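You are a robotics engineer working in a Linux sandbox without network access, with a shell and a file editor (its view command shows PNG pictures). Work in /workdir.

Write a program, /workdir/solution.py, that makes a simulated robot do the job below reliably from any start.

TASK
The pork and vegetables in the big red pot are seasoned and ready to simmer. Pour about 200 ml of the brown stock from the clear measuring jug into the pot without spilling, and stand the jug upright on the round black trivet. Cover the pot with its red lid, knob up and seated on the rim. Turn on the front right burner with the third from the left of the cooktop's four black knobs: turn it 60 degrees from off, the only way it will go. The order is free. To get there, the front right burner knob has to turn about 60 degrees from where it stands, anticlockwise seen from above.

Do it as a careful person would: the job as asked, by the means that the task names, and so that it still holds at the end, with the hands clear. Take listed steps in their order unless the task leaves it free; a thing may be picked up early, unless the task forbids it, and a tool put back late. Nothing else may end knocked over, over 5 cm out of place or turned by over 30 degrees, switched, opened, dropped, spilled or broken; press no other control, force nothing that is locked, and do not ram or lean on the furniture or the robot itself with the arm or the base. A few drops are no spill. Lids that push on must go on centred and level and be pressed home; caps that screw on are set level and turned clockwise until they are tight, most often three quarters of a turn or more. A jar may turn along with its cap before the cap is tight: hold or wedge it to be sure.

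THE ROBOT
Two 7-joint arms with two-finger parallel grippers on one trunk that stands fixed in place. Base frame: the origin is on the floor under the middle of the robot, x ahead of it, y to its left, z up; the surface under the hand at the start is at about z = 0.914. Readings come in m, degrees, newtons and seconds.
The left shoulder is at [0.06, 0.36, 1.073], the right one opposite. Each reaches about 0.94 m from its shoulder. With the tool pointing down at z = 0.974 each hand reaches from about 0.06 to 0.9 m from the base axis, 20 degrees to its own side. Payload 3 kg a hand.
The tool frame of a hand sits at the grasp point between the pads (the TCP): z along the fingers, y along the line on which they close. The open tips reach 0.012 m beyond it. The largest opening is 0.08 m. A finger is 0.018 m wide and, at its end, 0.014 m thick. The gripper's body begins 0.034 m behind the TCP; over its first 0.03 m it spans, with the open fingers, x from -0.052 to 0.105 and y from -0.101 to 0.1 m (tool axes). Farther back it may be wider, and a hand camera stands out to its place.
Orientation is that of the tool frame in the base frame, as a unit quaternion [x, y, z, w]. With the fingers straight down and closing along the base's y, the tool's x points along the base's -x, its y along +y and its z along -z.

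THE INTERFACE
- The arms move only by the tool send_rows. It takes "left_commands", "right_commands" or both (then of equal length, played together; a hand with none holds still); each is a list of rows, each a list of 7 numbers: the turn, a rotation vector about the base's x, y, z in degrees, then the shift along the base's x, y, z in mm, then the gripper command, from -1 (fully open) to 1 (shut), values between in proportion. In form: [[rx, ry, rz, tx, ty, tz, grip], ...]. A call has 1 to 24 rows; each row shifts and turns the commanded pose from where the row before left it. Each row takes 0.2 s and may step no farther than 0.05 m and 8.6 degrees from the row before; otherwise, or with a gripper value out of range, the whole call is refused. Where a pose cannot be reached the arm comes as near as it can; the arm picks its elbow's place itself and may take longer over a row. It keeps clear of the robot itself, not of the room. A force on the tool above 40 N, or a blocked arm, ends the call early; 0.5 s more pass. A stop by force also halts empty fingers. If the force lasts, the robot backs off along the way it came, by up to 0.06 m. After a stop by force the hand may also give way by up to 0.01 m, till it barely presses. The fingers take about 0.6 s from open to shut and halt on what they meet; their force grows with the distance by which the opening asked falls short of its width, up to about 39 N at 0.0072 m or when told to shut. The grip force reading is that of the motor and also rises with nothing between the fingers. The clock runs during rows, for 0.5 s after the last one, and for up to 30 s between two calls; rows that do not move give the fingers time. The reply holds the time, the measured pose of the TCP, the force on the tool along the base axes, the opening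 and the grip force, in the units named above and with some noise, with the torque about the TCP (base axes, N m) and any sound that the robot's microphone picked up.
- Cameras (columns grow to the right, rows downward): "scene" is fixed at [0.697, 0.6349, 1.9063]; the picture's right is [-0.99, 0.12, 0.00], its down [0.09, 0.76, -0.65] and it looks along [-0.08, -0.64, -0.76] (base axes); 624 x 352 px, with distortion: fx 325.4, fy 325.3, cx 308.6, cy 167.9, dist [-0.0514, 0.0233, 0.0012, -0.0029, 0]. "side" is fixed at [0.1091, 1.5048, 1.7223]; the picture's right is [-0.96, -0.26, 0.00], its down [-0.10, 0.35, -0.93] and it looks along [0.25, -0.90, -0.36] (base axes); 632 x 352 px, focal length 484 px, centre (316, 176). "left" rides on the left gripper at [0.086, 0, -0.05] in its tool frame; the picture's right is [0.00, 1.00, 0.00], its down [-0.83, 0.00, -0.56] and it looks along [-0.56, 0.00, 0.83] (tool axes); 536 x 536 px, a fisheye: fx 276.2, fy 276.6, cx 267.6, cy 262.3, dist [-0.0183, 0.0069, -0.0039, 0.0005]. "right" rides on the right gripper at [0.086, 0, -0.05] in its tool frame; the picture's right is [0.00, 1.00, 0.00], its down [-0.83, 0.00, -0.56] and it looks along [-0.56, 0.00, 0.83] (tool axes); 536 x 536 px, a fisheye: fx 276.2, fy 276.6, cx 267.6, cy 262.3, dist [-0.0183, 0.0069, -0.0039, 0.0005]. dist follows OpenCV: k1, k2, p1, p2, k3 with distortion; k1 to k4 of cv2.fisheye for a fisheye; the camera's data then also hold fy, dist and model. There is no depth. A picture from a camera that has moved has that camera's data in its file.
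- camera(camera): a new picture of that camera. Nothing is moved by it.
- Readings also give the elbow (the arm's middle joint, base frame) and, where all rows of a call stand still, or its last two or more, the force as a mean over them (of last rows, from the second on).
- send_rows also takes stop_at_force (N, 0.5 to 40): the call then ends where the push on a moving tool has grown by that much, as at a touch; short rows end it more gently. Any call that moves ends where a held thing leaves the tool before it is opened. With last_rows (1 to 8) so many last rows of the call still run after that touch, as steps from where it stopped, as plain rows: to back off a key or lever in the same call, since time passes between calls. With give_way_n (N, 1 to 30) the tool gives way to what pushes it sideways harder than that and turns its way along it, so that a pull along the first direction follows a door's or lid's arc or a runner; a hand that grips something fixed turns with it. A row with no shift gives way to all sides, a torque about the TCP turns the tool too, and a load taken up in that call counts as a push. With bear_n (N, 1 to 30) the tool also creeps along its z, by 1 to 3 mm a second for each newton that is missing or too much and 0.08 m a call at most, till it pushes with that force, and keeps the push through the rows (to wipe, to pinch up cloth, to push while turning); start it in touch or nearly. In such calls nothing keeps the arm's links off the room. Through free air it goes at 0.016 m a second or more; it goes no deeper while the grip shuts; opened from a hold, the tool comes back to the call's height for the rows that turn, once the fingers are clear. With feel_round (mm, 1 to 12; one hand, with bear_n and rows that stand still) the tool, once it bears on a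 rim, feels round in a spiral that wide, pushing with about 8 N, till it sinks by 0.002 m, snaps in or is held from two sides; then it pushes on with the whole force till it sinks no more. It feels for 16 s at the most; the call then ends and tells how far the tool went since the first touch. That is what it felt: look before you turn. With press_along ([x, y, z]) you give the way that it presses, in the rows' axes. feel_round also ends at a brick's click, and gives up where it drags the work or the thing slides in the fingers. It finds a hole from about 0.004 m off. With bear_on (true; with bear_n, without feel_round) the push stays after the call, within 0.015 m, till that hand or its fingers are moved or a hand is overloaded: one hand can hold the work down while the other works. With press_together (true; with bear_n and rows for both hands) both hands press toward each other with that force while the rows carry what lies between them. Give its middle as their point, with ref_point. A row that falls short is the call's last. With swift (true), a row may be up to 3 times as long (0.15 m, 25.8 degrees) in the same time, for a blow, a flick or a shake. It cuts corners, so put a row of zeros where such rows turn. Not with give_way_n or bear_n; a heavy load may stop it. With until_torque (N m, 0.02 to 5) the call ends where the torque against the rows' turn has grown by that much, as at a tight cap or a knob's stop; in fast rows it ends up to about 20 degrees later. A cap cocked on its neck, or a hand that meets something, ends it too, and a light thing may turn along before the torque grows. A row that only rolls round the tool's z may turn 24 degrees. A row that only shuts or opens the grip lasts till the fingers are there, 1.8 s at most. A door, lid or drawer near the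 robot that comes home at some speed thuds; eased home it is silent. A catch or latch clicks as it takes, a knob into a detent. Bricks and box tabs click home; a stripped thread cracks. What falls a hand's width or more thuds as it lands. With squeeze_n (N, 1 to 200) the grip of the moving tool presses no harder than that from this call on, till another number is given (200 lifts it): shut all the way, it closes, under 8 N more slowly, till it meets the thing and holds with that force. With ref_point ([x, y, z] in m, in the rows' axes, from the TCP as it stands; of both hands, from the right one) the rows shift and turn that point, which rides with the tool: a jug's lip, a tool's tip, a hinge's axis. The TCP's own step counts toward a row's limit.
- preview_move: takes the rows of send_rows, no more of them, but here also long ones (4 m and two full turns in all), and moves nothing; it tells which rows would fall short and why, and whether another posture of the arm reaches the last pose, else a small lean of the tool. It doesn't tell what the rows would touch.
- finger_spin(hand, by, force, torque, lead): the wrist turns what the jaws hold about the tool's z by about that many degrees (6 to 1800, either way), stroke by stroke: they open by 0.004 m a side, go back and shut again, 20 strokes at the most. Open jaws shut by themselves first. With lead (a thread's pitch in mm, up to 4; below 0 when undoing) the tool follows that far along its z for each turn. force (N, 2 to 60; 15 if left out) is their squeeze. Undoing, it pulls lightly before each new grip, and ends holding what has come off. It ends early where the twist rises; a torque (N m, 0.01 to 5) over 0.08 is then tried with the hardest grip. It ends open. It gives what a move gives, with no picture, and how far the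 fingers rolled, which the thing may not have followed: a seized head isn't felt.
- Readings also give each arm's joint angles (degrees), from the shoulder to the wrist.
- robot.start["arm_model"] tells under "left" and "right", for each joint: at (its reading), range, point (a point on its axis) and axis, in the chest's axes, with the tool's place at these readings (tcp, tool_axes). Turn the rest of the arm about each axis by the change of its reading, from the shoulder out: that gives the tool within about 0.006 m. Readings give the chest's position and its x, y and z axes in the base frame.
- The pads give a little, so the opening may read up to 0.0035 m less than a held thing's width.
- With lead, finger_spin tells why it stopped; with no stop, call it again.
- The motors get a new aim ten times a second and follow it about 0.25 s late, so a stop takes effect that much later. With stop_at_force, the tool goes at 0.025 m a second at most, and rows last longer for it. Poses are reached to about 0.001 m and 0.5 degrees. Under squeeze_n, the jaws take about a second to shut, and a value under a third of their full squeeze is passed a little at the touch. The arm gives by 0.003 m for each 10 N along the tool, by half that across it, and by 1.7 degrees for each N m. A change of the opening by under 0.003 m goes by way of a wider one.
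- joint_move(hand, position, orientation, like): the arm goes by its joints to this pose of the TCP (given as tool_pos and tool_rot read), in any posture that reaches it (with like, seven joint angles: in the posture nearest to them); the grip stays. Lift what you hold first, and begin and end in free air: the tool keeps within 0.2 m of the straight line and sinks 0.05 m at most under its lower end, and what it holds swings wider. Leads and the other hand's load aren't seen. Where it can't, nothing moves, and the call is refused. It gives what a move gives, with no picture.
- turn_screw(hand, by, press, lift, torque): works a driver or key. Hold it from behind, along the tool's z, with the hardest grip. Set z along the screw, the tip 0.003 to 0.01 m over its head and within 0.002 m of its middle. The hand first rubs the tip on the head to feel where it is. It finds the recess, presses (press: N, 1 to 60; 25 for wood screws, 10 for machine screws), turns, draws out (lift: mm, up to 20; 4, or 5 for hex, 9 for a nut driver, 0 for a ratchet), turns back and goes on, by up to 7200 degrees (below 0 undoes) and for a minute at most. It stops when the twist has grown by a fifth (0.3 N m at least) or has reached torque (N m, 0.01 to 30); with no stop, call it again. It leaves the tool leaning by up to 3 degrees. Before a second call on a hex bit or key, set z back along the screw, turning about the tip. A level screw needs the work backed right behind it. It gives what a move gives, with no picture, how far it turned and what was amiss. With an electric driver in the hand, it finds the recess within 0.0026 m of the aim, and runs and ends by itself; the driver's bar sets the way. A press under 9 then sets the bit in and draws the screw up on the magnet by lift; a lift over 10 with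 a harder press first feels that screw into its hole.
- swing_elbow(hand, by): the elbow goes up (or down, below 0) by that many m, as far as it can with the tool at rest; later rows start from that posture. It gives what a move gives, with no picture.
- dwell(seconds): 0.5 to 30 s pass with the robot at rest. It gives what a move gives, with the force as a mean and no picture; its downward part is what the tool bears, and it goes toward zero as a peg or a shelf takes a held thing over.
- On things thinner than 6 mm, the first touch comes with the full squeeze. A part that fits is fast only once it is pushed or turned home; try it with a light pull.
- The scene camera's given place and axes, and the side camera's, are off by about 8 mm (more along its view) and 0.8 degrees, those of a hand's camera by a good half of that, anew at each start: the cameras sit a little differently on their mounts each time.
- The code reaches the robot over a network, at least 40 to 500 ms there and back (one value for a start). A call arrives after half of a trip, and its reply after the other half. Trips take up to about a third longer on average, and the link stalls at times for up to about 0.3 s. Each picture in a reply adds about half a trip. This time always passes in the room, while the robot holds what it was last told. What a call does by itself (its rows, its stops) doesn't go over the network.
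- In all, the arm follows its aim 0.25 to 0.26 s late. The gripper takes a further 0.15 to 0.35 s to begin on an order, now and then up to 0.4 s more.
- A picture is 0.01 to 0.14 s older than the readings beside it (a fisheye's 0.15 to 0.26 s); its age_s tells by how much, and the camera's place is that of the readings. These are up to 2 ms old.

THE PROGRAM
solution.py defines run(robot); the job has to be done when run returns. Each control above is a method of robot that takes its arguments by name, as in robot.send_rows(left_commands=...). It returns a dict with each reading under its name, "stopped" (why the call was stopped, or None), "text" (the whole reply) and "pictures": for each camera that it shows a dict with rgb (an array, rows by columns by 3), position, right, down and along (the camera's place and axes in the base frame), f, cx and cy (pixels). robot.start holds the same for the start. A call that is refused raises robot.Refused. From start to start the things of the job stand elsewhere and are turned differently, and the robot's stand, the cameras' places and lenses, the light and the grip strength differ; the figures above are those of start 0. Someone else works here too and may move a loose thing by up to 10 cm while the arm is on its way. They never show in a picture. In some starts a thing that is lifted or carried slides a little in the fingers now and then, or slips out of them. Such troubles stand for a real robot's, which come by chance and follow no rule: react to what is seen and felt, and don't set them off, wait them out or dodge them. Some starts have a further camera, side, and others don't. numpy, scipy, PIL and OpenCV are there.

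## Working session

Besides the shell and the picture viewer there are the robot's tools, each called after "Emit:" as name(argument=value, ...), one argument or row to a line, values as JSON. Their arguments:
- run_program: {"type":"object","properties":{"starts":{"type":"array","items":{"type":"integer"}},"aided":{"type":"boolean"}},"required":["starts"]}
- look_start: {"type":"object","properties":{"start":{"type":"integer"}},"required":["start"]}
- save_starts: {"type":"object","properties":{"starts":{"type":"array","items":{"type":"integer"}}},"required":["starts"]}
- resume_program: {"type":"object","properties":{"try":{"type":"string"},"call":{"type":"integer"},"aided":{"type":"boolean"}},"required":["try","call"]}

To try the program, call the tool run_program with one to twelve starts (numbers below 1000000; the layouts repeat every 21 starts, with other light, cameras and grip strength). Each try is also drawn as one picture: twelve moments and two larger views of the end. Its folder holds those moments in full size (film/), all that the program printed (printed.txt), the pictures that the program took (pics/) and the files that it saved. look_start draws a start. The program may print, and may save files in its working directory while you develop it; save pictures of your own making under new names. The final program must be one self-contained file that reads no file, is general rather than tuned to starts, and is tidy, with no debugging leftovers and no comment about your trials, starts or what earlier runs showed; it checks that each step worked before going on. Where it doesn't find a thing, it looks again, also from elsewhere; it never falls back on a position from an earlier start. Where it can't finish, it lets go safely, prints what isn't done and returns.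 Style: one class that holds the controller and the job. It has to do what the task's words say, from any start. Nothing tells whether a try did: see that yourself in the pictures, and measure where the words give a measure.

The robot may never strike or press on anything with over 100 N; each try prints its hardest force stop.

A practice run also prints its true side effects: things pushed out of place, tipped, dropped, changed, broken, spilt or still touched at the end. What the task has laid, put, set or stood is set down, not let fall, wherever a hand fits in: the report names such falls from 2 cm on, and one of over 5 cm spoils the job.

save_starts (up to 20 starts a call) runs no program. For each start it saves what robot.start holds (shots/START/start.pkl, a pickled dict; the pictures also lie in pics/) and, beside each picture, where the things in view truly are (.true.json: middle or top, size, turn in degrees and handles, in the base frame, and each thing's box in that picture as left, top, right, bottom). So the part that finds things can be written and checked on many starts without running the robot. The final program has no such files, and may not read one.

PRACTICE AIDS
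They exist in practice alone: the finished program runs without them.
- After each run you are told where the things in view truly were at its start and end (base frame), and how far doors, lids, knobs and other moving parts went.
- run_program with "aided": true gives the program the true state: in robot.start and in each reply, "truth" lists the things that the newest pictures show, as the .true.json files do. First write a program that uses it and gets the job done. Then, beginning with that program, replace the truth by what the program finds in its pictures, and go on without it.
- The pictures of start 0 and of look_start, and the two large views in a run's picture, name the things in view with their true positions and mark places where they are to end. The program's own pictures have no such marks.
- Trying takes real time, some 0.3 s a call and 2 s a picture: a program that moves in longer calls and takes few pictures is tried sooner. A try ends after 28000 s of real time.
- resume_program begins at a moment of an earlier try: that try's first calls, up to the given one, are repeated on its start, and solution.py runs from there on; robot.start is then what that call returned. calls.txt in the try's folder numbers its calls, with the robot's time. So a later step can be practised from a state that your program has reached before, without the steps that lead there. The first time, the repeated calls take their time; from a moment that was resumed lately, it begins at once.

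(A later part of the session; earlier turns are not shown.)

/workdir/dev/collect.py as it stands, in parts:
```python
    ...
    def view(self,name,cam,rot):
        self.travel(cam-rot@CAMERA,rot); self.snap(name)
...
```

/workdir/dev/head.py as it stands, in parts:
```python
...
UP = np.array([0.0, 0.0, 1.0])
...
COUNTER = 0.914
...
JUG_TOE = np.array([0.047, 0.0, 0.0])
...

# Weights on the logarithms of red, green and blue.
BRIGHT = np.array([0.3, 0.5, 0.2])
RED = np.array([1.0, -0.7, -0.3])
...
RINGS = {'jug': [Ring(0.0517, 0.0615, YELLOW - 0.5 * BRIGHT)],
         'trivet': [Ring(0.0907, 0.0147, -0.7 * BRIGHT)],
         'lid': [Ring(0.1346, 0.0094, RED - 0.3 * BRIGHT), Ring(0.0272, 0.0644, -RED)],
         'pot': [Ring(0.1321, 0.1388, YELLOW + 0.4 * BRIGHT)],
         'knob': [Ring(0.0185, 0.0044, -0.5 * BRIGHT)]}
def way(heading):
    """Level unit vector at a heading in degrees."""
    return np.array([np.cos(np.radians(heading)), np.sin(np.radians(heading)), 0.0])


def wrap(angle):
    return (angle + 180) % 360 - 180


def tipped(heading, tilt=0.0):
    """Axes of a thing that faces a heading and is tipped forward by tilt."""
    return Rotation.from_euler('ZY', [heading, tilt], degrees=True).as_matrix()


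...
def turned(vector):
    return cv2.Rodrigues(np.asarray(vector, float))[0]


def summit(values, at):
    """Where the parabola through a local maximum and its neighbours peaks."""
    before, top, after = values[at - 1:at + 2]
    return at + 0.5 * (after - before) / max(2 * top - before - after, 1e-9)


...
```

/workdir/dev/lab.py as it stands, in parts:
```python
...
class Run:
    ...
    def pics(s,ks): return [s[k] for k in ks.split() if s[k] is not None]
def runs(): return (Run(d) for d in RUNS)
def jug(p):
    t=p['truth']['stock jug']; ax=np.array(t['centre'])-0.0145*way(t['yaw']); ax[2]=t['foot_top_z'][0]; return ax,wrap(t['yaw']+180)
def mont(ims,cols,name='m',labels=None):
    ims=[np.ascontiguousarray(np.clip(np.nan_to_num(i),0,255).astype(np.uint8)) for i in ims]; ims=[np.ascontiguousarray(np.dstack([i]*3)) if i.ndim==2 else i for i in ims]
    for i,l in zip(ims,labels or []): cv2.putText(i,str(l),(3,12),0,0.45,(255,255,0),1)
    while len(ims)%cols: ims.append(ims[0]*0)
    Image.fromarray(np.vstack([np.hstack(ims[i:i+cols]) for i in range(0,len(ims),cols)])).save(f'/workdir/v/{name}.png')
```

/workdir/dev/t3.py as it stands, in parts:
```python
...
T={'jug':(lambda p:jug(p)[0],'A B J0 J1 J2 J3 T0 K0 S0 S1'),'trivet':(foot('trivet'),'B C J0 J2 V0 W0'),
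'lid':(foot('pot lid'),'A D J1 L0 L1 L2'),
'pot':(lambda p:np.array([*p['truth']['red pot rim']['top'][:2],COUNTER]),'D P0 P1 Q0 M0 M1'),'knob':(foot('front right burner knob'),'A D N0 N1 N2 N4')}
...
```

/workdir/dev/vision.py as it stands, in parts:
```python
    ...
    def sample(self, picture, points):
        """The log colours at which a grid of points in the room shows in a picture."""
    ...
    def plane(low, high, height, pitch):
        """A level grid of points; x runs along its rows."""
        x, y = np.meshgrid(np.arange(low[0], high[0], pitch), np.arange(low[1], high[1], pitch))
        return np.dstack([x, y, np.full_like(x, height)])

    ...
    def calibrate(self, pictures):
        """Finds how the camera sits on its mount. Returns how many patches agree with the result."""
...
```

View /workdir/v/m.png

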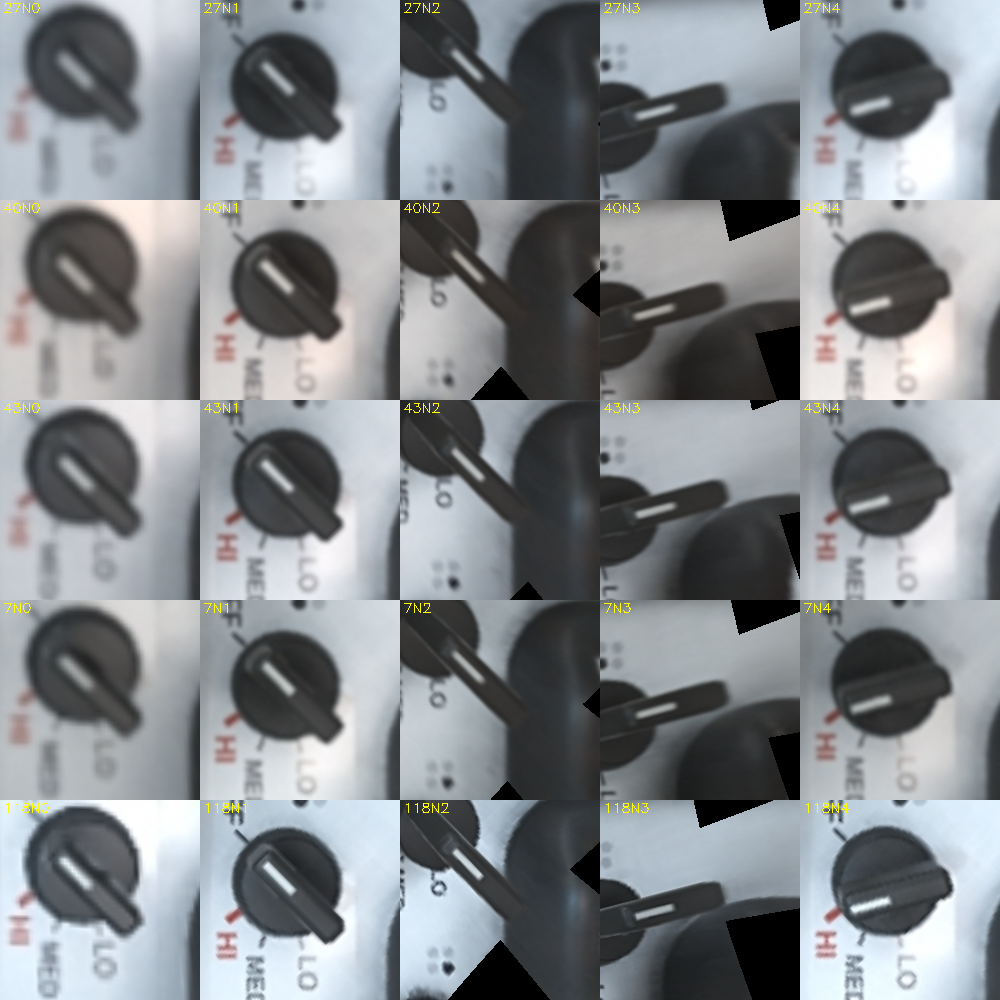

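```bash
cd /workdir/dev; cat > t13.py <<'E'
from lab import *
def pointer(c,picture,knob,H):
    headings=np.arange(0,360,1.0)
    line=np.array([[x,0,H] for x in np.linspace(0.005,0.014,10)])
    rots=np.array([tipped(h) for h in headings])
    left,on,right=(c.sample(picture,knob+np.einsum('hij,pj->hpi',rots,line+[0,y,0]))@BRIGHT for y in(-0.003,0,0.003))
    ridge=np.nan_to_num(on-np.maximum(left,right)).mean(1)
    w=np.maximum(ridge-0.5*ridge.max(),0)
    return np.degrees(np.angle(w@np.exp(1j*np.radians(headings)))),ridge.max()
rs=[r for r in runs() if r['N1'] is not None]
for H in (0.028,0.029,0.030,0.031,0.032):
  print(H)
  for v in 'N0 N1 N2 N3 N4'.split():
    o=[]
    for r in rs:
        p=r[v]; t=p['truth']['front right burner knob']; c=np.array([*t['centre'][:2],COUNTER])
        f=r.c.fit([r['N1']],RINGS['knob'],c)[0]
        a,s=pointer(r.c,p,f,H); o.append('%6.1f %.2f'%(wrap(a-135-t['now']),s))
    print('  ',v,' | '.join(o))
E
python t13.py
```

```text
0.028
   N0   -3.9 0.57 |    2.4 0.66 |    0.5 0.82 |   -1.2 0.80 |   -0.7 1.16
   N1   -1.0 1.06 |   -0.2 1.14 |   -0.1 1.16 |   -0.1 1.20 |   -0.0 1.16
   N2   -4.3 1.16 |   -2.1 1.16 |   -2.4 1.18 |   -1.6 1.18 |   -2.3 1.25
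   N3   -3.4 1.16 |   -0.4 1.16 |   -1.3 1.19 |   -5.4 1.18 |   -1.8 1.22
   N4   -0.9 0.97 |    1.1 0.98 |   -0.6 0.98 |   -3.8 1.04 |   -1.9 1.09
0.029
   N0   -4.7 0.56 |    1.5 0.66 |   -0.2 0.82 |   -2.0 0.79 |   -1.5 1.14
   N1   -0.9 1.07 |   -0.2 1.15 |   -0.2 1.16 |   -0.1 1.21 |   -0.2 1.17
   N2   -4.2 1.13 |   -2.1 1.18 |   -2.8 1.18 |   -1.7 1.18 |   -2.9 1.23
   N3   -2.9 1.17 |   -0.3 1.17 |   -1.6 1.19 |   -5.3 1.20 |   -2.4 1.21
   N4   -2.1 0.97 |   -0.2 0.98 |   -1.9 0.98 |   -5.2 1.02 |   -3.4 1.08
0.03
   N0   -5.4 0.55 |    0.6 0.68 |   -1.0 0.82 |   -2.8 0.77 |   -2.3 1.12
   N1   -0.8 1.08 |   -0.2 1.16 |   -0.3 1.17 |   -0.1 1.21 |   -0.4 1.17
   N2   -4.0 1.04 |   -2.1 1.16 |   -3.1 1.13 |   -1.7 1.12 |   -3.4 1.06
   N3   -2.4 1.12 |   -0.2 1.10 |   -1.9 1.14 |   -5.1 1.16 |   -3.0 1.11
   N4   -3.4 0.96 |   -1.5 0.98 |   -3.2 0.98 |   -6.5 1.01 |   -4.8 1.08
0.031
   N0   -6.2 0.54 |   -0.2 0.69 |   -1.7 0.80 |   -3.6 0.75 |   -3.1 1.10
   N1   -0.8 1.08 |   -0.2 1.16 |   -0.4 1.17 |   -0.0 1.21 |   -0.6 1.18
   N2   -3.8 0.89 |   -2.1 1.05 |   -3.5 0.99 |   -1.7 0.97 |   -3.9 0.87
   N3   -1.9 0.99 |   -0.1 0.95 |   -2.2 1.00 |   -4.8 1.02 |   -3.5 0.90
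   N4   -4.7 0.96 |   -2.7 0.98 |   -4.5 0.97 |   -7.9 0.99 |   -6.4 1.07
0.032
   N0   -6.9 0.52 |   -1.0 0.69 |   -2.5 0.80 |   -4.4 0.73 |   -3.9 1.06
   N1   -0.7 1.09 |   -0.2 1.17 |   -0.6 1.18 |   -0.0 1.22 |   -0.8 1.17
   N2   -3.5 0.75 |   -2.1 0.90 |   -3.8 0.84 |   -1.6 0.82 |   -4.4 0.71
   N3   -1.5 0.82 |   -0.0 0.77 |   -2.4 0.84 |   -4.6 0.85 |   -3.9 0.71
   N4   -5.9 0.94 |   -4.0 0.97 |   -5.8 0.96 |   -9.2 0.95 |   -7.9 1.05
```

```bash
cd /workdir/dev; cat > find.py <<'E'

    # ------------------------------------------------------------------ finding things

    def votes(self, pictures, ring, near, reach):
        """A grid of places around near, and for each the share of a ring's edge that shows around it."""
        pitch = min(0.002, ring.radius / 10)
        size = int(ring.radius / pitch) + 3
        margin = reach + size * pitch
        grid = self.plane(near - margin, near + margin, near[2] + ring.height, pitch)
        x, y = np.meshgrid(*[np.arange(-size, size + 1.0)] * 2)
        far = np.maximum(np.hypot(x, y), 1)
        band = np.exp(-0.5 * (far - ring.radius / pitch) ** 2)
        band /= band.sum()
        fall, seen = np.zeros((2, *grid.shape[:2])), np.zeros(grid.shape[:2])
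        for picture in pictures:
            shade = cv2.GaussianBlur(self.sample(picture, grid) @ ring.colour, (7, 7), 1.0)
            slope = np.array(np.gradient(shade)[::-1])
            steep = np.hypot(*slope)
            fall -= np.nan_to_num(slope / np.hypot(steep, 0.025))
            seen += np.isfinite(steep)
        agree = cv2.filter2D(fall[0], -1, band * x / far) + cv2.filter2D(fall[1], -1, band * y / far)
        share = agree / np.maximum(cv2.filter2D(seen, -1, band), 0.6 * np.sqrt(len(pictures)))
        return grid[size:-size, size:-size] - ring.height * UP, share[size:-size, size:-size]

    def edge(self, picture, ring, foot, axes, reach):
        """Rays to a ring's edge within reach of where it is thought to be, and how many spokes were in view."""
        angles = np.linspace(0, 2 * np.pi, 120, endpoint=False)
        spokes = np.c_[np.cos(angles), np.sin(angles), 0 * angles] @ axes.T
        centre, place = foot + ring.height * axes[:, 2], self.eye(picture)[0]
        pitch = max(0.0002, np.linalg.norm(centre - place) / 1000)
        radii = ring.radius + pitch * np.arange(-int(reach / pitch) - 8, int(reach / pitch) + 9)
        shade = self.sample(picture, centre + radii[None, :, None] * spokes[:, None]) @ ring.colour
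        fall = -np.gradient(cv2.GaussianBlur(shade, (13, 1), 2.5), axis=1)[:, 7:-7]
        whole = np.isfinite(fall).all(1)
        rays = []
        for spoke, profile in zip(spokes[whole], fall[whole]):
            at = profile.argmax()
            if 0 < at < len(profile) - 1 and profile[at] > 0.008:
                point = centre + spoke * (radii[7] + pitch * summit(profile, at))
                rays.append([*place, *point - place, ring.radius, ring.height])
        return np.reshape(rays, (-1, 8)), whole.sum()

    def fit(self, pictures, rings, foot, loose=False):
        """The exact foot and axes of a thing near a place, and the share of its visible edges that agree.

        Unless it is loose, the thing is taken to stand level at the given height."""
        def misfit(x):
            axes = turned([x[3], x[4], 0])
            places, ways = (rays[:, :3] - foot - x[:3]) @ axes, rays[:, 3:6] @ axes
            hits = places + ways * ((rays[:, 7] - places[:, 2]) / ways[:, 2])[:, None]
            return np.r_[np.hypot(hits[:, 0], hits[:, 1]) - rays[:, 6] - x[5], x * stiffness]

        stiffness = np.array([0, 0, 0.05, 0.01, 0.01, 10] if loose else [0, 0, 1000, 1000, 1000, 1])
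        x = np.zeros(6)
        for reach in 0.008, 0.004, 0.003:
            found = [self.edge(picture, ring, foot + x[:3], turned([x[3], x[4], 0]), reach)
                     for picture in pictures for ring in rings]
            rays, visible = np.vstack([part[0] for part in found]), sum(part[1] for part in found)
            if len(rays) < 12:
                return foot, np.eye(3), 0.0
            x = least_squares(misfit, x, loss='soft_l1', f_scale=reach / 10, x_scale=1 / (1 + stiffness)).x
        return foot + x[:3], turned([x[3], x[4], 0]), (np.abs(misfit(x)[:-6]) < 0.0015).sum() / max(visible, 40)

    def candidates(self, pictures, rings, near, reach, count=3):
        """The likeliest feet of a thing within reach of a place, each with a score from 0 to 1, the best first."""
        grid, share = self.votes(pictures, rings[0], near, reach)
        found = []
        for _ in range(count):
            at = np.unravel_index(share.argmax(), share.shape)
            foot, _, agree = self.fit(pictures, rings, grid[at])
            found.append((share[at] * agree, foot))
            share[np.linalg.norm(grid - grid[at], axis=2) < 0.03] = -1
        return sorted(found, key=lambda candidate: -candidate[0])

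    def jug_heading(self, pictures, foot):
        """Where the spout points, by the red scale, the handle and the rim; and how far that leads other headings."""
        def wall(height, first, last):
            return [(JUG_TOE[0] + 0.09 * height) * way(angle) + height * UP for angle in np.arange(first, last, 2.0)]

        scale = wall(0.123, 70, 112) + wall(0.0975, 70, 102) + wall(0.0975, 90, 102) + wall(0.071, 90, 102)
        handle = [[x, y, 0.132] for x in np.linspace(-0.094, -0.068, 12) for y in (-0.0108, 0.0108)]
        spout = [[0.0735 - 0.85 * abs(y), y, 0.145] for y in np.linspace(-0.026, 0.026, 20)]
        total = np.zeros(360)
        for points, across, colour, weight in ((scale, 0.006 * UP, RED, 1.0), (handle, 0.002 * way(90), BRIGHT, 1.0),
                                               (spout, 0.002 * way(0), BRIGHT, 0.5)):
            score = np.zeros(360)
            for picture in pictures:
                before, on, after = (self.swept(picture, foot, points + side * across) @ colour for side in (-1, 0, 1))
                if colour is RED:
                    sign = np.clip(np.minimum(on - before, on - after), -0.03, 0.03)
                else:
                    sign = np.minimum(np.hypot(after - before, 2 * on - before - after), 0.04)
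                if np.isfinite(sign).any():
                    score += np.nan_to_num(sign - np.nanmedian(sign)).mean(1)
            if colour is BRIGHT:
                score -= 0.5 * (np.roll(score, 8) + np.roll(score, -8))
            score -= np.median(score)
            total += weight * score / (1e-9 + 1.5 * np.median(np.abs(score)))
        return wrap(float(total.argmax())), total.max() - np.roll(total, -total.argmax())[26:-25].max()

    def knob_heading(self, picture, foot):
        """Where the white line on a knob points."""
        line = np.array([[x, 0.0, 0.028] for x in np.linspace(0.005, 0.014, 10)])
        left, on, right = (self.swept(picture, foot, line + [0, y, 0]) @ BRIGHT for y in (-0.003, 0.0, 0.003))
        ridge = np.nan_to_num(on - np.maximum(left, right)).mean(1)
        if ridge.max() < 0.25:
            raise RuntimeError('the line on the knob is not to be seen')
        return np.angle(np.maximum(ridge - ridge.max() / 2, 0) @ np.exp(1j * np.radians(np.arange(360))), deg=True)

    def swept(self, picture, foot, points):
        """The log colours at points of an upright thing, for each whole degree of its heading."""
        return self.sample(picture, foot + np.einsum('hij,pj->hpi', HEADINGS, points))
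E
python - <<'E'
s=open('head.py').read()
s=s.replace("""# Weights on the log""","""HEADINGS = Rotation.from_euler('z', np.arange(360)[:, None], degrees=True).as_matrix()

# Weights on the log""")
open('head.py','w').write(s)
E
cat > t14.py <<'E'
from lab import *
from t3 import T
for r in runs():
    m8=r.c.mount.copy(); r.c.mount=np.zeros(6); ps=r.pics('A B C D'); t0=time.time(); n=r.c.calibrate(ps); o='%s n%d %.1fs dm %.1f'%(r.n,n,time.time()-t0,1000*np.abs(r.c.mount-m8)[:3].max())
    for k in ('jug','trivet','lid','pot'):
        t0=time.time(); c=r.c.candidates(ps if k!='pot' else ps[3:],RINGS[k],np.array([0.65,-0.08,COUNTER]),0.55); t=T[k][0](ps[3])
        o+=' | %s %.2f/%.2f e%.0f'%(k,c[0][0],c[1][0],1000*np.linalg.norm(c[0][1]-t))
    t0=time.time(); c=r.c.candidates(ps,RINGS['knob'],np.array([0.75,-0.08,COUNTER]),0.5,8); t=T['knob'][0](ps[3])
    print(o,' knobs',' '.join('%.2f(%.0f,%.0f)'%(s,*1000*(f-t)[:2]) for s,f in c[:5]),'%.1fs'%(time.time()-t0))
E
python t14.py
```

```text
27 n125 0.8s dm 1.3 | jug 0.59/0.14 e1 | trivet 0.39/0.06 e3 | lid 0.72/0.03 e1 | pot 0.62/0.05 e3  knobs 0.73(0,1) 0.71(-0,285) 0.63(1,-99) 0.56(-0,385) 0.26(495,257) 0.4s
40 n275 0.7s dm 0.4 | jug 0.74/0.12 e1 | trivet 0.85/0.09 e1 | lid 0.57/0.05 e1 | pot 0.56/0.04 e4  knobs 0.73(-1,-100) 0.69(-1,0) 0.66(-1,384) 0.63(-1,285) 0.29(6,614) 0.4s
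43 n423 0.6s dm 0.4 | jug 0.68/0.10 e0 | trivet 0.68/0.08 e3 | lid 0.82/0.04 e0 | pot 0.67/0.04 e1  knobs 0.79(-1,-0) 0.76(-0,-100) 0.72(-1,284) 0.61(-1,384) 0.20(6,612) 0.4s
7 n331 0.7s dm 0.9 | jug 0.63/0.10 e0 | trivet 0.73/0.07 e1 | lid 0.75/0.04 e0 | pot 0.66/0.05 e1  knobs 0.74(0,285) 0.71(0,-0) 0.71(1,385) 0.69(0,-100) 0.23(498,187) 0.3s
102 n365 0.6s dm 0.2 | jug 0.84/0.11 e1 | trivet 0.78/0.10 e1 | lid 0.73/0.04 e0 | pot 0.74/0.09 e2  knobs 0.71(-0,0) 0.66(-0,285) 0.63(-0,-100) 0.61(-0,385) 0.38(9,615) 0.4s
104 n281 0.8s dm 1.5 | jug 0.69/0.09 e1 | trivet 0.51/0.08 e1 | lid 0.76/0.04 e2 | pot 0.68/0.08 e4  knobs 0.68(0,2) 0.61(-0,286) 0.61(1,-98) 0.58(-0,386) 0.40(7,616) 0.4s
107 n290 0.7s dm 0.1 | jug 0.77/0.13 e0 | trivet 0.66/0.08 e1 | lid 0.63/0.06 e0 | pot 0.79/0.07 e3  knobs 0.67(0,-1) 0.61(-0,285) 0.57(-0,385) 0.56(0,-101) 0.35(8,614) 0.4s
110 n114 0.6s dm 0.3 | jug 0.76/0.13 e1 | trivet 0.66/0.08 e0 | lid 0.70/0.04 e1 | pot 0.77/0.07 e2  knobs 0.66(-0,1) 0.61(-1,285) 0.60(-0,-98) 0.55(-0,385) 0.41(6,615) 0.4s
113 n533 0.7s dm 0.4 | jug 0.71/0.12 e1 | trivet 0.74/0.11 e1 | lid 0.74/0.05 e1 | pot 0.79/0.06 e2  knobs 0.66(-0,-1) 0.64(0,284) 0.59(-0,-102) 0.57(0,384) 0.41(9,614) 0.4s
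114 n141 0.6s dm 1.0 | jug 0.76/0.10 e1 | trivet 0.77/0.07 e1 | lid 0.72/0.05 e2 | pot 0.81/0.07 e3  knobs 0.66(-0,286) 0.63(-1,385) 0.62(1,1) 0.56(1,-98) 0.25(6,615) 0.4s
115 n264 0.8s dm 0.4 | jug 0.62/0.10 e1 | trivet 0.57/0.08 e0 | lid 0.73/0.05 e2 | pot 0.75/0.08 e3  knobs 0.62(-1,1) 0.61(-1,285) 0.55(-1,385) 0.53(-1,-99) 0.35(7,614) 0.4s
116 n380 0.7s dm 0.5 | jug 0.58/0.14 e1 | trivet 0.81/0.06 e2 | lid 0.73/0.05 e2 | pot 0.70/0.07 e3  knobs 0.69(1,-2) 0.65(1,283) 0.64(1,-103) 0.62(0,383) 0.42(9,614) 0.4s
117 n58 0.6s dm 0.2 | jug 0.78/0.11 e0 | trivet 0.57/0.08 e2 | lid 0.72/0.03 e1 | pot 0.55/0.05 e1  knobs 0.72(-0,-0) 0.66(0,-100) 0.65(-0,285) 0.59(-0,385) 0.26(493,186) 0.4s
118 n332 0.7s dm 0.1 | jug 0.78/0.10 e1 | trivet 0.61/0.09 e1 | lid 0.71/0.08 e1 | pot 0.82/0.06 e3  knobs 0.68(-0,285) 0.66(0,385) 0.64(-1,-101) 0.64(-0,-1) 0.34(8,614) 0.4s
119 n330 0.6s dm 0.3 | jug 0.77/0.13 e1 | trivet 0.74/0.09 e0 | lid 0.78/0.04 e1 | pot 0.73/0.07 e2  knobs 0.72(-0,1) 0.69(-0,-99) 0.69(-0,286) 0.61(-1,385) 0.28(8,615) 0.4s
120 n402 0.9s dm 0.1 | jug 0.61/0.07 e1 | trivet 0.62/0.09 e2 | lid 0.79/0.04 e1 | pot 0.76/0.06 e2  knobs 0.64(-1,-0) 0.63(-0,383) 0.59(-0,284) 0.58(-0,-101) 0.40(8,613) 0.4s
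```

```bash
cd /workdir/dev; cat > t15.py <<'E'
from lab import *
from t3 import T
ims=[]
for r in runs():
    for v in('V2','V3'):
        p=r[v]
        if p is None: continue
        ml=213 if r.n=='118' else 0
        ax,h=jug(p); ring=RINGS['jug'][0]; ring=ring._replace(height=ring.height-ml/7500,radius=ring.radius-0.09*ml/7500)
        c=r.c.candidates([p],[ring],ax,0.12); c2=r.c.candidates([p],RINGS['trivet'],T['trivet'][0](p),0.12)
        print(r.n,v,'jug',[(round(s,2),(1000*(f-ax)).round()[:2].tolist()) for s,f in c[:2]],'trivet',[(round(s,2),(1000*(f-T['trivet'][0](p))).round()[:2].tolist()) for s,f in c2[:2]])
        if v=='V3': ims.append(cv2.resize(p['rgb'][130:330,170:370],None,fx=1.8,fy=1.8))
mont(ims,5)
for k,views in (('jug','T0 S0 S1'),('lid','L0 L1'),('pot','P0 P1 M0 M1'),('trivet','V0 W0')):
    for v in views.split():
        A=[];B=[]
        for r in runs():
            p=r[v]
            if p is None: continue
            t=T[k][0](p); f,_,a=r.c.fit([p],RINGS[k],t+[0.001,-0.001,0]); A.append((a,1000*np.linalg.norm(f-t)))
            for ang in range(0,360,60):
              for d in (0.015,0.03,0.06,0.1):
                t2=t+d*way(ang); f,_,a=r.c.fit([p],RINGS[k],t2); B.append(a if np.linalg.norm(f-t2)<0.005 else 0)
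        A=np.array(A); print(k,v,'agree min %.2f med %.2f err max %.1f'%(A[:,0].min(),np.median(A[:,0]),A[:,1].max()),'false top',np.sort(B)[-4:].round(2))
E
python t15.py
```

```text
27 V2 jug [(np.float64(0.23), [-0.0, 0.0]), (np.float64(0.04), [33.0, 14.0])] trivet [(np.float64(0.58), [1.0, 0.0]), (np.float64(0.21), [1.0, 0.0])]
27 V3 jug [(np.float64(0.68), [1.0, 1.0]), (np.float64(0.06), [-18.0, 10.0])] trivet [(np.float64(0.44), [1.0, 0.0]), (np.float64(0.05), [31.0, 7.0])]
40 V2 jug [(np.float64(0.21), [11.0, 2.0]), (np.float64(0.08), [3.0, -22.0])] trivet [(np.float64(0.43), [-0.0, 1.0]), (np.float64(0.05), [63.0, 32.0])]
40 V3 jug [(np.float64(0.72), [0.0, -0.0]), (np.float64(0.08), [-21.0, -10.0])] trivet [(np.float64(0.91), [-0.0, -0.0]), (np.float64(0.06), [17.0, 39.0])]
43 V2 jug [(np.float64(0.23), [1.0, -1.0]), (np.float64(0.04), [-63.0, 96.0])] trivet [(np.float64(0.11), [26.0, 27.0]), (np.float64(0.06), [24.0, -4.0])]
43 V3 jug [(np.float64(0.56), [1.0, -1.0]), (np.float64(0.08), [-29.0, -17.0])] trivet [(np.float64(0.68), [-0.0, -0.0]), (np.float64(0.06), [30.0, 31.0])]
7 V2 jug [(np.float64(0.36), [0.0, -0.0]), (np.float64(0.1), [-3.0, -75.0])] trivet [(np.float64(0.1), [-0.0, -0.0]), (np.float64(0.09), [44.0, 17.0])]
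7 V3 jug [(np.float64(0.75), [1.0, 0.0]), (np.float64(0.13), [1.0, 0.0])] trivet [(np.float64(0.76), [1.0, 0.0]), (np.float64(0.09), [25.0, 17.0])]
118 V2 jug [(np.float64(0.24), [2.0, 1.0]), (np.float64(0.06), [-7.0, -25.0])] trivet [(np.float64(0.35), [-0.0, 0.0]), (np.float64(0.06), [-26.0, 14.0])]
118 V3 jug [(np.float64(0.72), [1.0, 0.0]), (np.float64(0.09), [22.0, 14.0])] trivet [(np.float64(0.87), [1.0, -0.0]), (np.float64(0.09), [32.0, 27.0])]
jug T0 agree min 0.55 med 0.75 err max 2.2 false top [0.29 0.32 0.32 0.32]
jug S0 agree min 0.78 med 0.84 err max 1.8 false top [0.21 0.22 0.22 0.23]
jug S1 agree min 0.49 med 0.61 err max 2.1 false top [0.23 0.25 0.25 0.32]
lid L0 agree min 1.00 med 1.00 err max 0.8 false top [0.1  0.12 0.12 0.16]
lid L1 agree min 0.91 med 0.92 err max 0.9 false top [0.13 0.16 0.24 0.27]
pot P0 agree min 0.79 med 0.87 err max 2.7 false top [0.2  0.2  0.21 0.22]
pot P1 agree min 0.83 med 0.88 err max 1.7 false top [0.26 0.26 0.27 0.27]
pot M0 agree min 0.56 med 0.60 err max 1.6 false top [0.07 0.09 0.09 0.13]
pot M1 agree min 0.67 med 0.69 err max 0.6 false top [0.13 0.14 0.15 0.17]
trivet V0 agree min 0.70 med 0.79 err max 1.2 false top [0.18 0.19 0.2  0.28]
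trivet W0 agree min 0.71 med 0.71 err max 0.9 false top [0.13 0.16 0.18 0.22]
```

View /workdir/v/m.png

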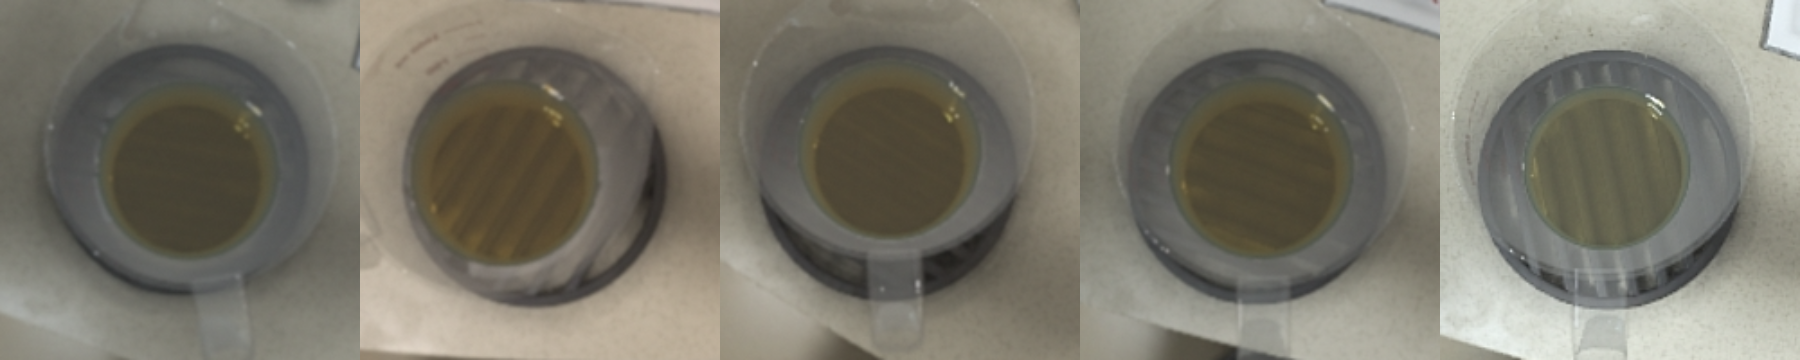

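```bash
cd /workdir/runs; for n in 102 115 117 119 104; do echo == $n; grep -E "jug in hand|snap (S3|U0|P0|P1)|^w0|POUR" 013_start$n/log.txt | tail -n +3 | cut -c7-130; done; grep "lid in hand" 012_start27/log.txt; grep -m1 -o "g [0-9.]* w 0.02" 013_start{102,115,117,119,104}/log.txt
```

```text
== 102
snap S3
jug in hand: centre [-14.  -1.  73.] handle [-95.  -1.  80.] tilt 33 (meant 33) w 0.0219 Mh -0.183 dc 0.0308
jug in hand: centre [-15.  -1.  73.] handle [-95.  -0.  80.] tilt 33 (meant 33) w 0.0219 Mh -0.183 dc 0.0309
snap U0
jug in hand: centre [-21.  -1.  62.] handle [-99.  -0.  79.] tilt 40 (meant 33) w 0.0219 Mh -0.111 dc 0.0200
snap P0
jug in hand: centre [-23.  -1.  60.] handle [-100.   -1.   79.] tilt 47 (meant 38) w 0.0219 Mh -0.067 dc 0.0093
snap P1
jug in hand: centre [-23.  -2.  59.] handle [-100.   -1.   79.] tilt 53 (meant 44) w 0.0219 Mh 0.020 dc -0.0006
== 115
snap S3
jug in hand: centre [-15.  -0.  73.] handle [-95.  -0.  79.] tilt 33 (meant 33) w 0.0220 Mh -0.210 dc 0.0313
jug in hand: centre [-15.   0.  73.] handle [-94.   0.  80.] tilt 32 (meant 33) w 0.0220 Mh -0.197 dc 0.0318
snap U0
jug in hand: centre [-14.   0.  73.] handle [-95.   1.  80.] tilt 33 (meant 33) w 0.0220 Mh -0.233 dc 0.0318
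snap P0
jug in hand: centre [-17.  -0.  69.] handle [-97.   0.  80.] tilt 41 (meant 38) w 0.0220 Mh -0.133 dc 0.0194
snap P1
jug in hand: centre [-17.  -0.  69.] handle [-97.  -0.  80.] tilt 46 (meant 44) w 0.0220 Mh -0.029 dc 0.0111
== 117
snap S3
jug in hand: centre [-14.  -1.  73.] handle [-94.  -0.  80.] tilt 33 (meant 33) w 0.0220 Mh -0.091 dc 0.0298
jug in hand: centre [-14.  -0.  73.] handle [-94.  -0.  79.] tilt 32 (meant 33) w 0.0220 Mh -0.180 dc 0.0304
snap U0
jug in hand: centre [-14.  -1.  73.] handle [-94.  -1.  80.] tilt 32 (meant 33) w 0.0220 Mh -0.201 dc 0.0306
snap P0
jug in hand: centre [-16.  -1.  70.] handle [-96.  -1.  80.] tilt 39 (meant 38) w 0.0220 Mh -0.095 dc 0.0200
snap P1
jug in hand: centre [-16.  -1.  70.] handle [-95.  -0.  80.] tilt 45 (meant 44) w 0.0220 Mh -0.048 dc 0.0109
6
jug in hand: centre [-16.  -1.  70.] handle [-96.  -1.  79.] tilt 51 (meant 50) w 0.0220 Mh 0.017 dc 0.0013
== 119
snap S3
jug in hand: centre [-14.  -0.  73.] handle [-94.   0.  80.] tilt 33 (meant 33) w 0.0220 Mh -0.063 dc 0.0303
jug in hand: centre [-14.  -0.  73.] handle [-94.  -0.  79.] tilt 32 (meant 33) w 0.0220 Mh -0.192 dc 0.0312
snap U0
jug in hand: centre [-14.  -0.  73.] handle [-95.  -0.  79.] tilt 33 (meant 33) w 0.0220 Mh -0.199 dc 0.0306
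snap P0
jug in hand: centre [-15.  -1.  72.] handle [-95.  -0.  80.] tilt 39 (meant 38) w 0.0220 Mh -0.173 dc 0.0221
snap P1
jug in hand: centre [-15.   0.  71.] handle [-95.  -0.  80.] tilt 44 (meant 44) w 0.0220 Mh -0.069 dc 0.0125

jug in hand: centre [-15.   0.  71.] handle [-95.  -0.  80.] tilt 51 (meant 50) w 0.0220 Mh -0.025 dc 0.0035
== 104
snap S3
jug in hand: centre [-14.  -1.  73.] handle [-94.   1.  79.] tilt 33 (meant 33) w 0.0223 Mh -0.174 dc 0.0309
jug in hand: centre [-13.   0.  73.] handle [-95.   0.  79.] tilt 32 (meant 33) w 0.0223 Mh -0.206 dc 0.0319
snap U0
jug in hand: centre [-13.  -1.  73.] handle [-94.   0.  80.] tilt 32 (meant 33) w 0.0223 Mh -0.201 dc 0.0322
snap P0
jug in hand: centre [-14.  -0.  73.] handle [-94.  -0.  80.] tilt 38 (meant 38) w 0.0218 Mh -0.122 dc 0.0229
snap P1
jug in hand: centre [-14.  -1.  73.] handle [-95.   0.  80.] tilt 43 (meant 44) w 0.0218 Mh -0.080 dc 0.0146
2
jug in hand: centre [-14.  -0.  73.] handle [-94.  -0.  80.] tilt 49 (meant 50) w 0.0218 Mh -0.014 dc 0.0051
jug in hand: centre [-14.  -1.  73.] handle [-95.   0.  79.] tilt 62 (meant 62) w 0.0218 Mh 0.112 dc -0.0139
013_start102/log.txt:g 21.0 w 0.02
013_start115/log.txt:g 44.4 w 0.02
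013_start117/log.txt:g 26.0 w 0.02
013_start119/log.txt:g 21.7 w 0.02
013_start104/log.txt:g 25.6 w 0.02grep: 012_start27/log.txt: No such file or directory
```

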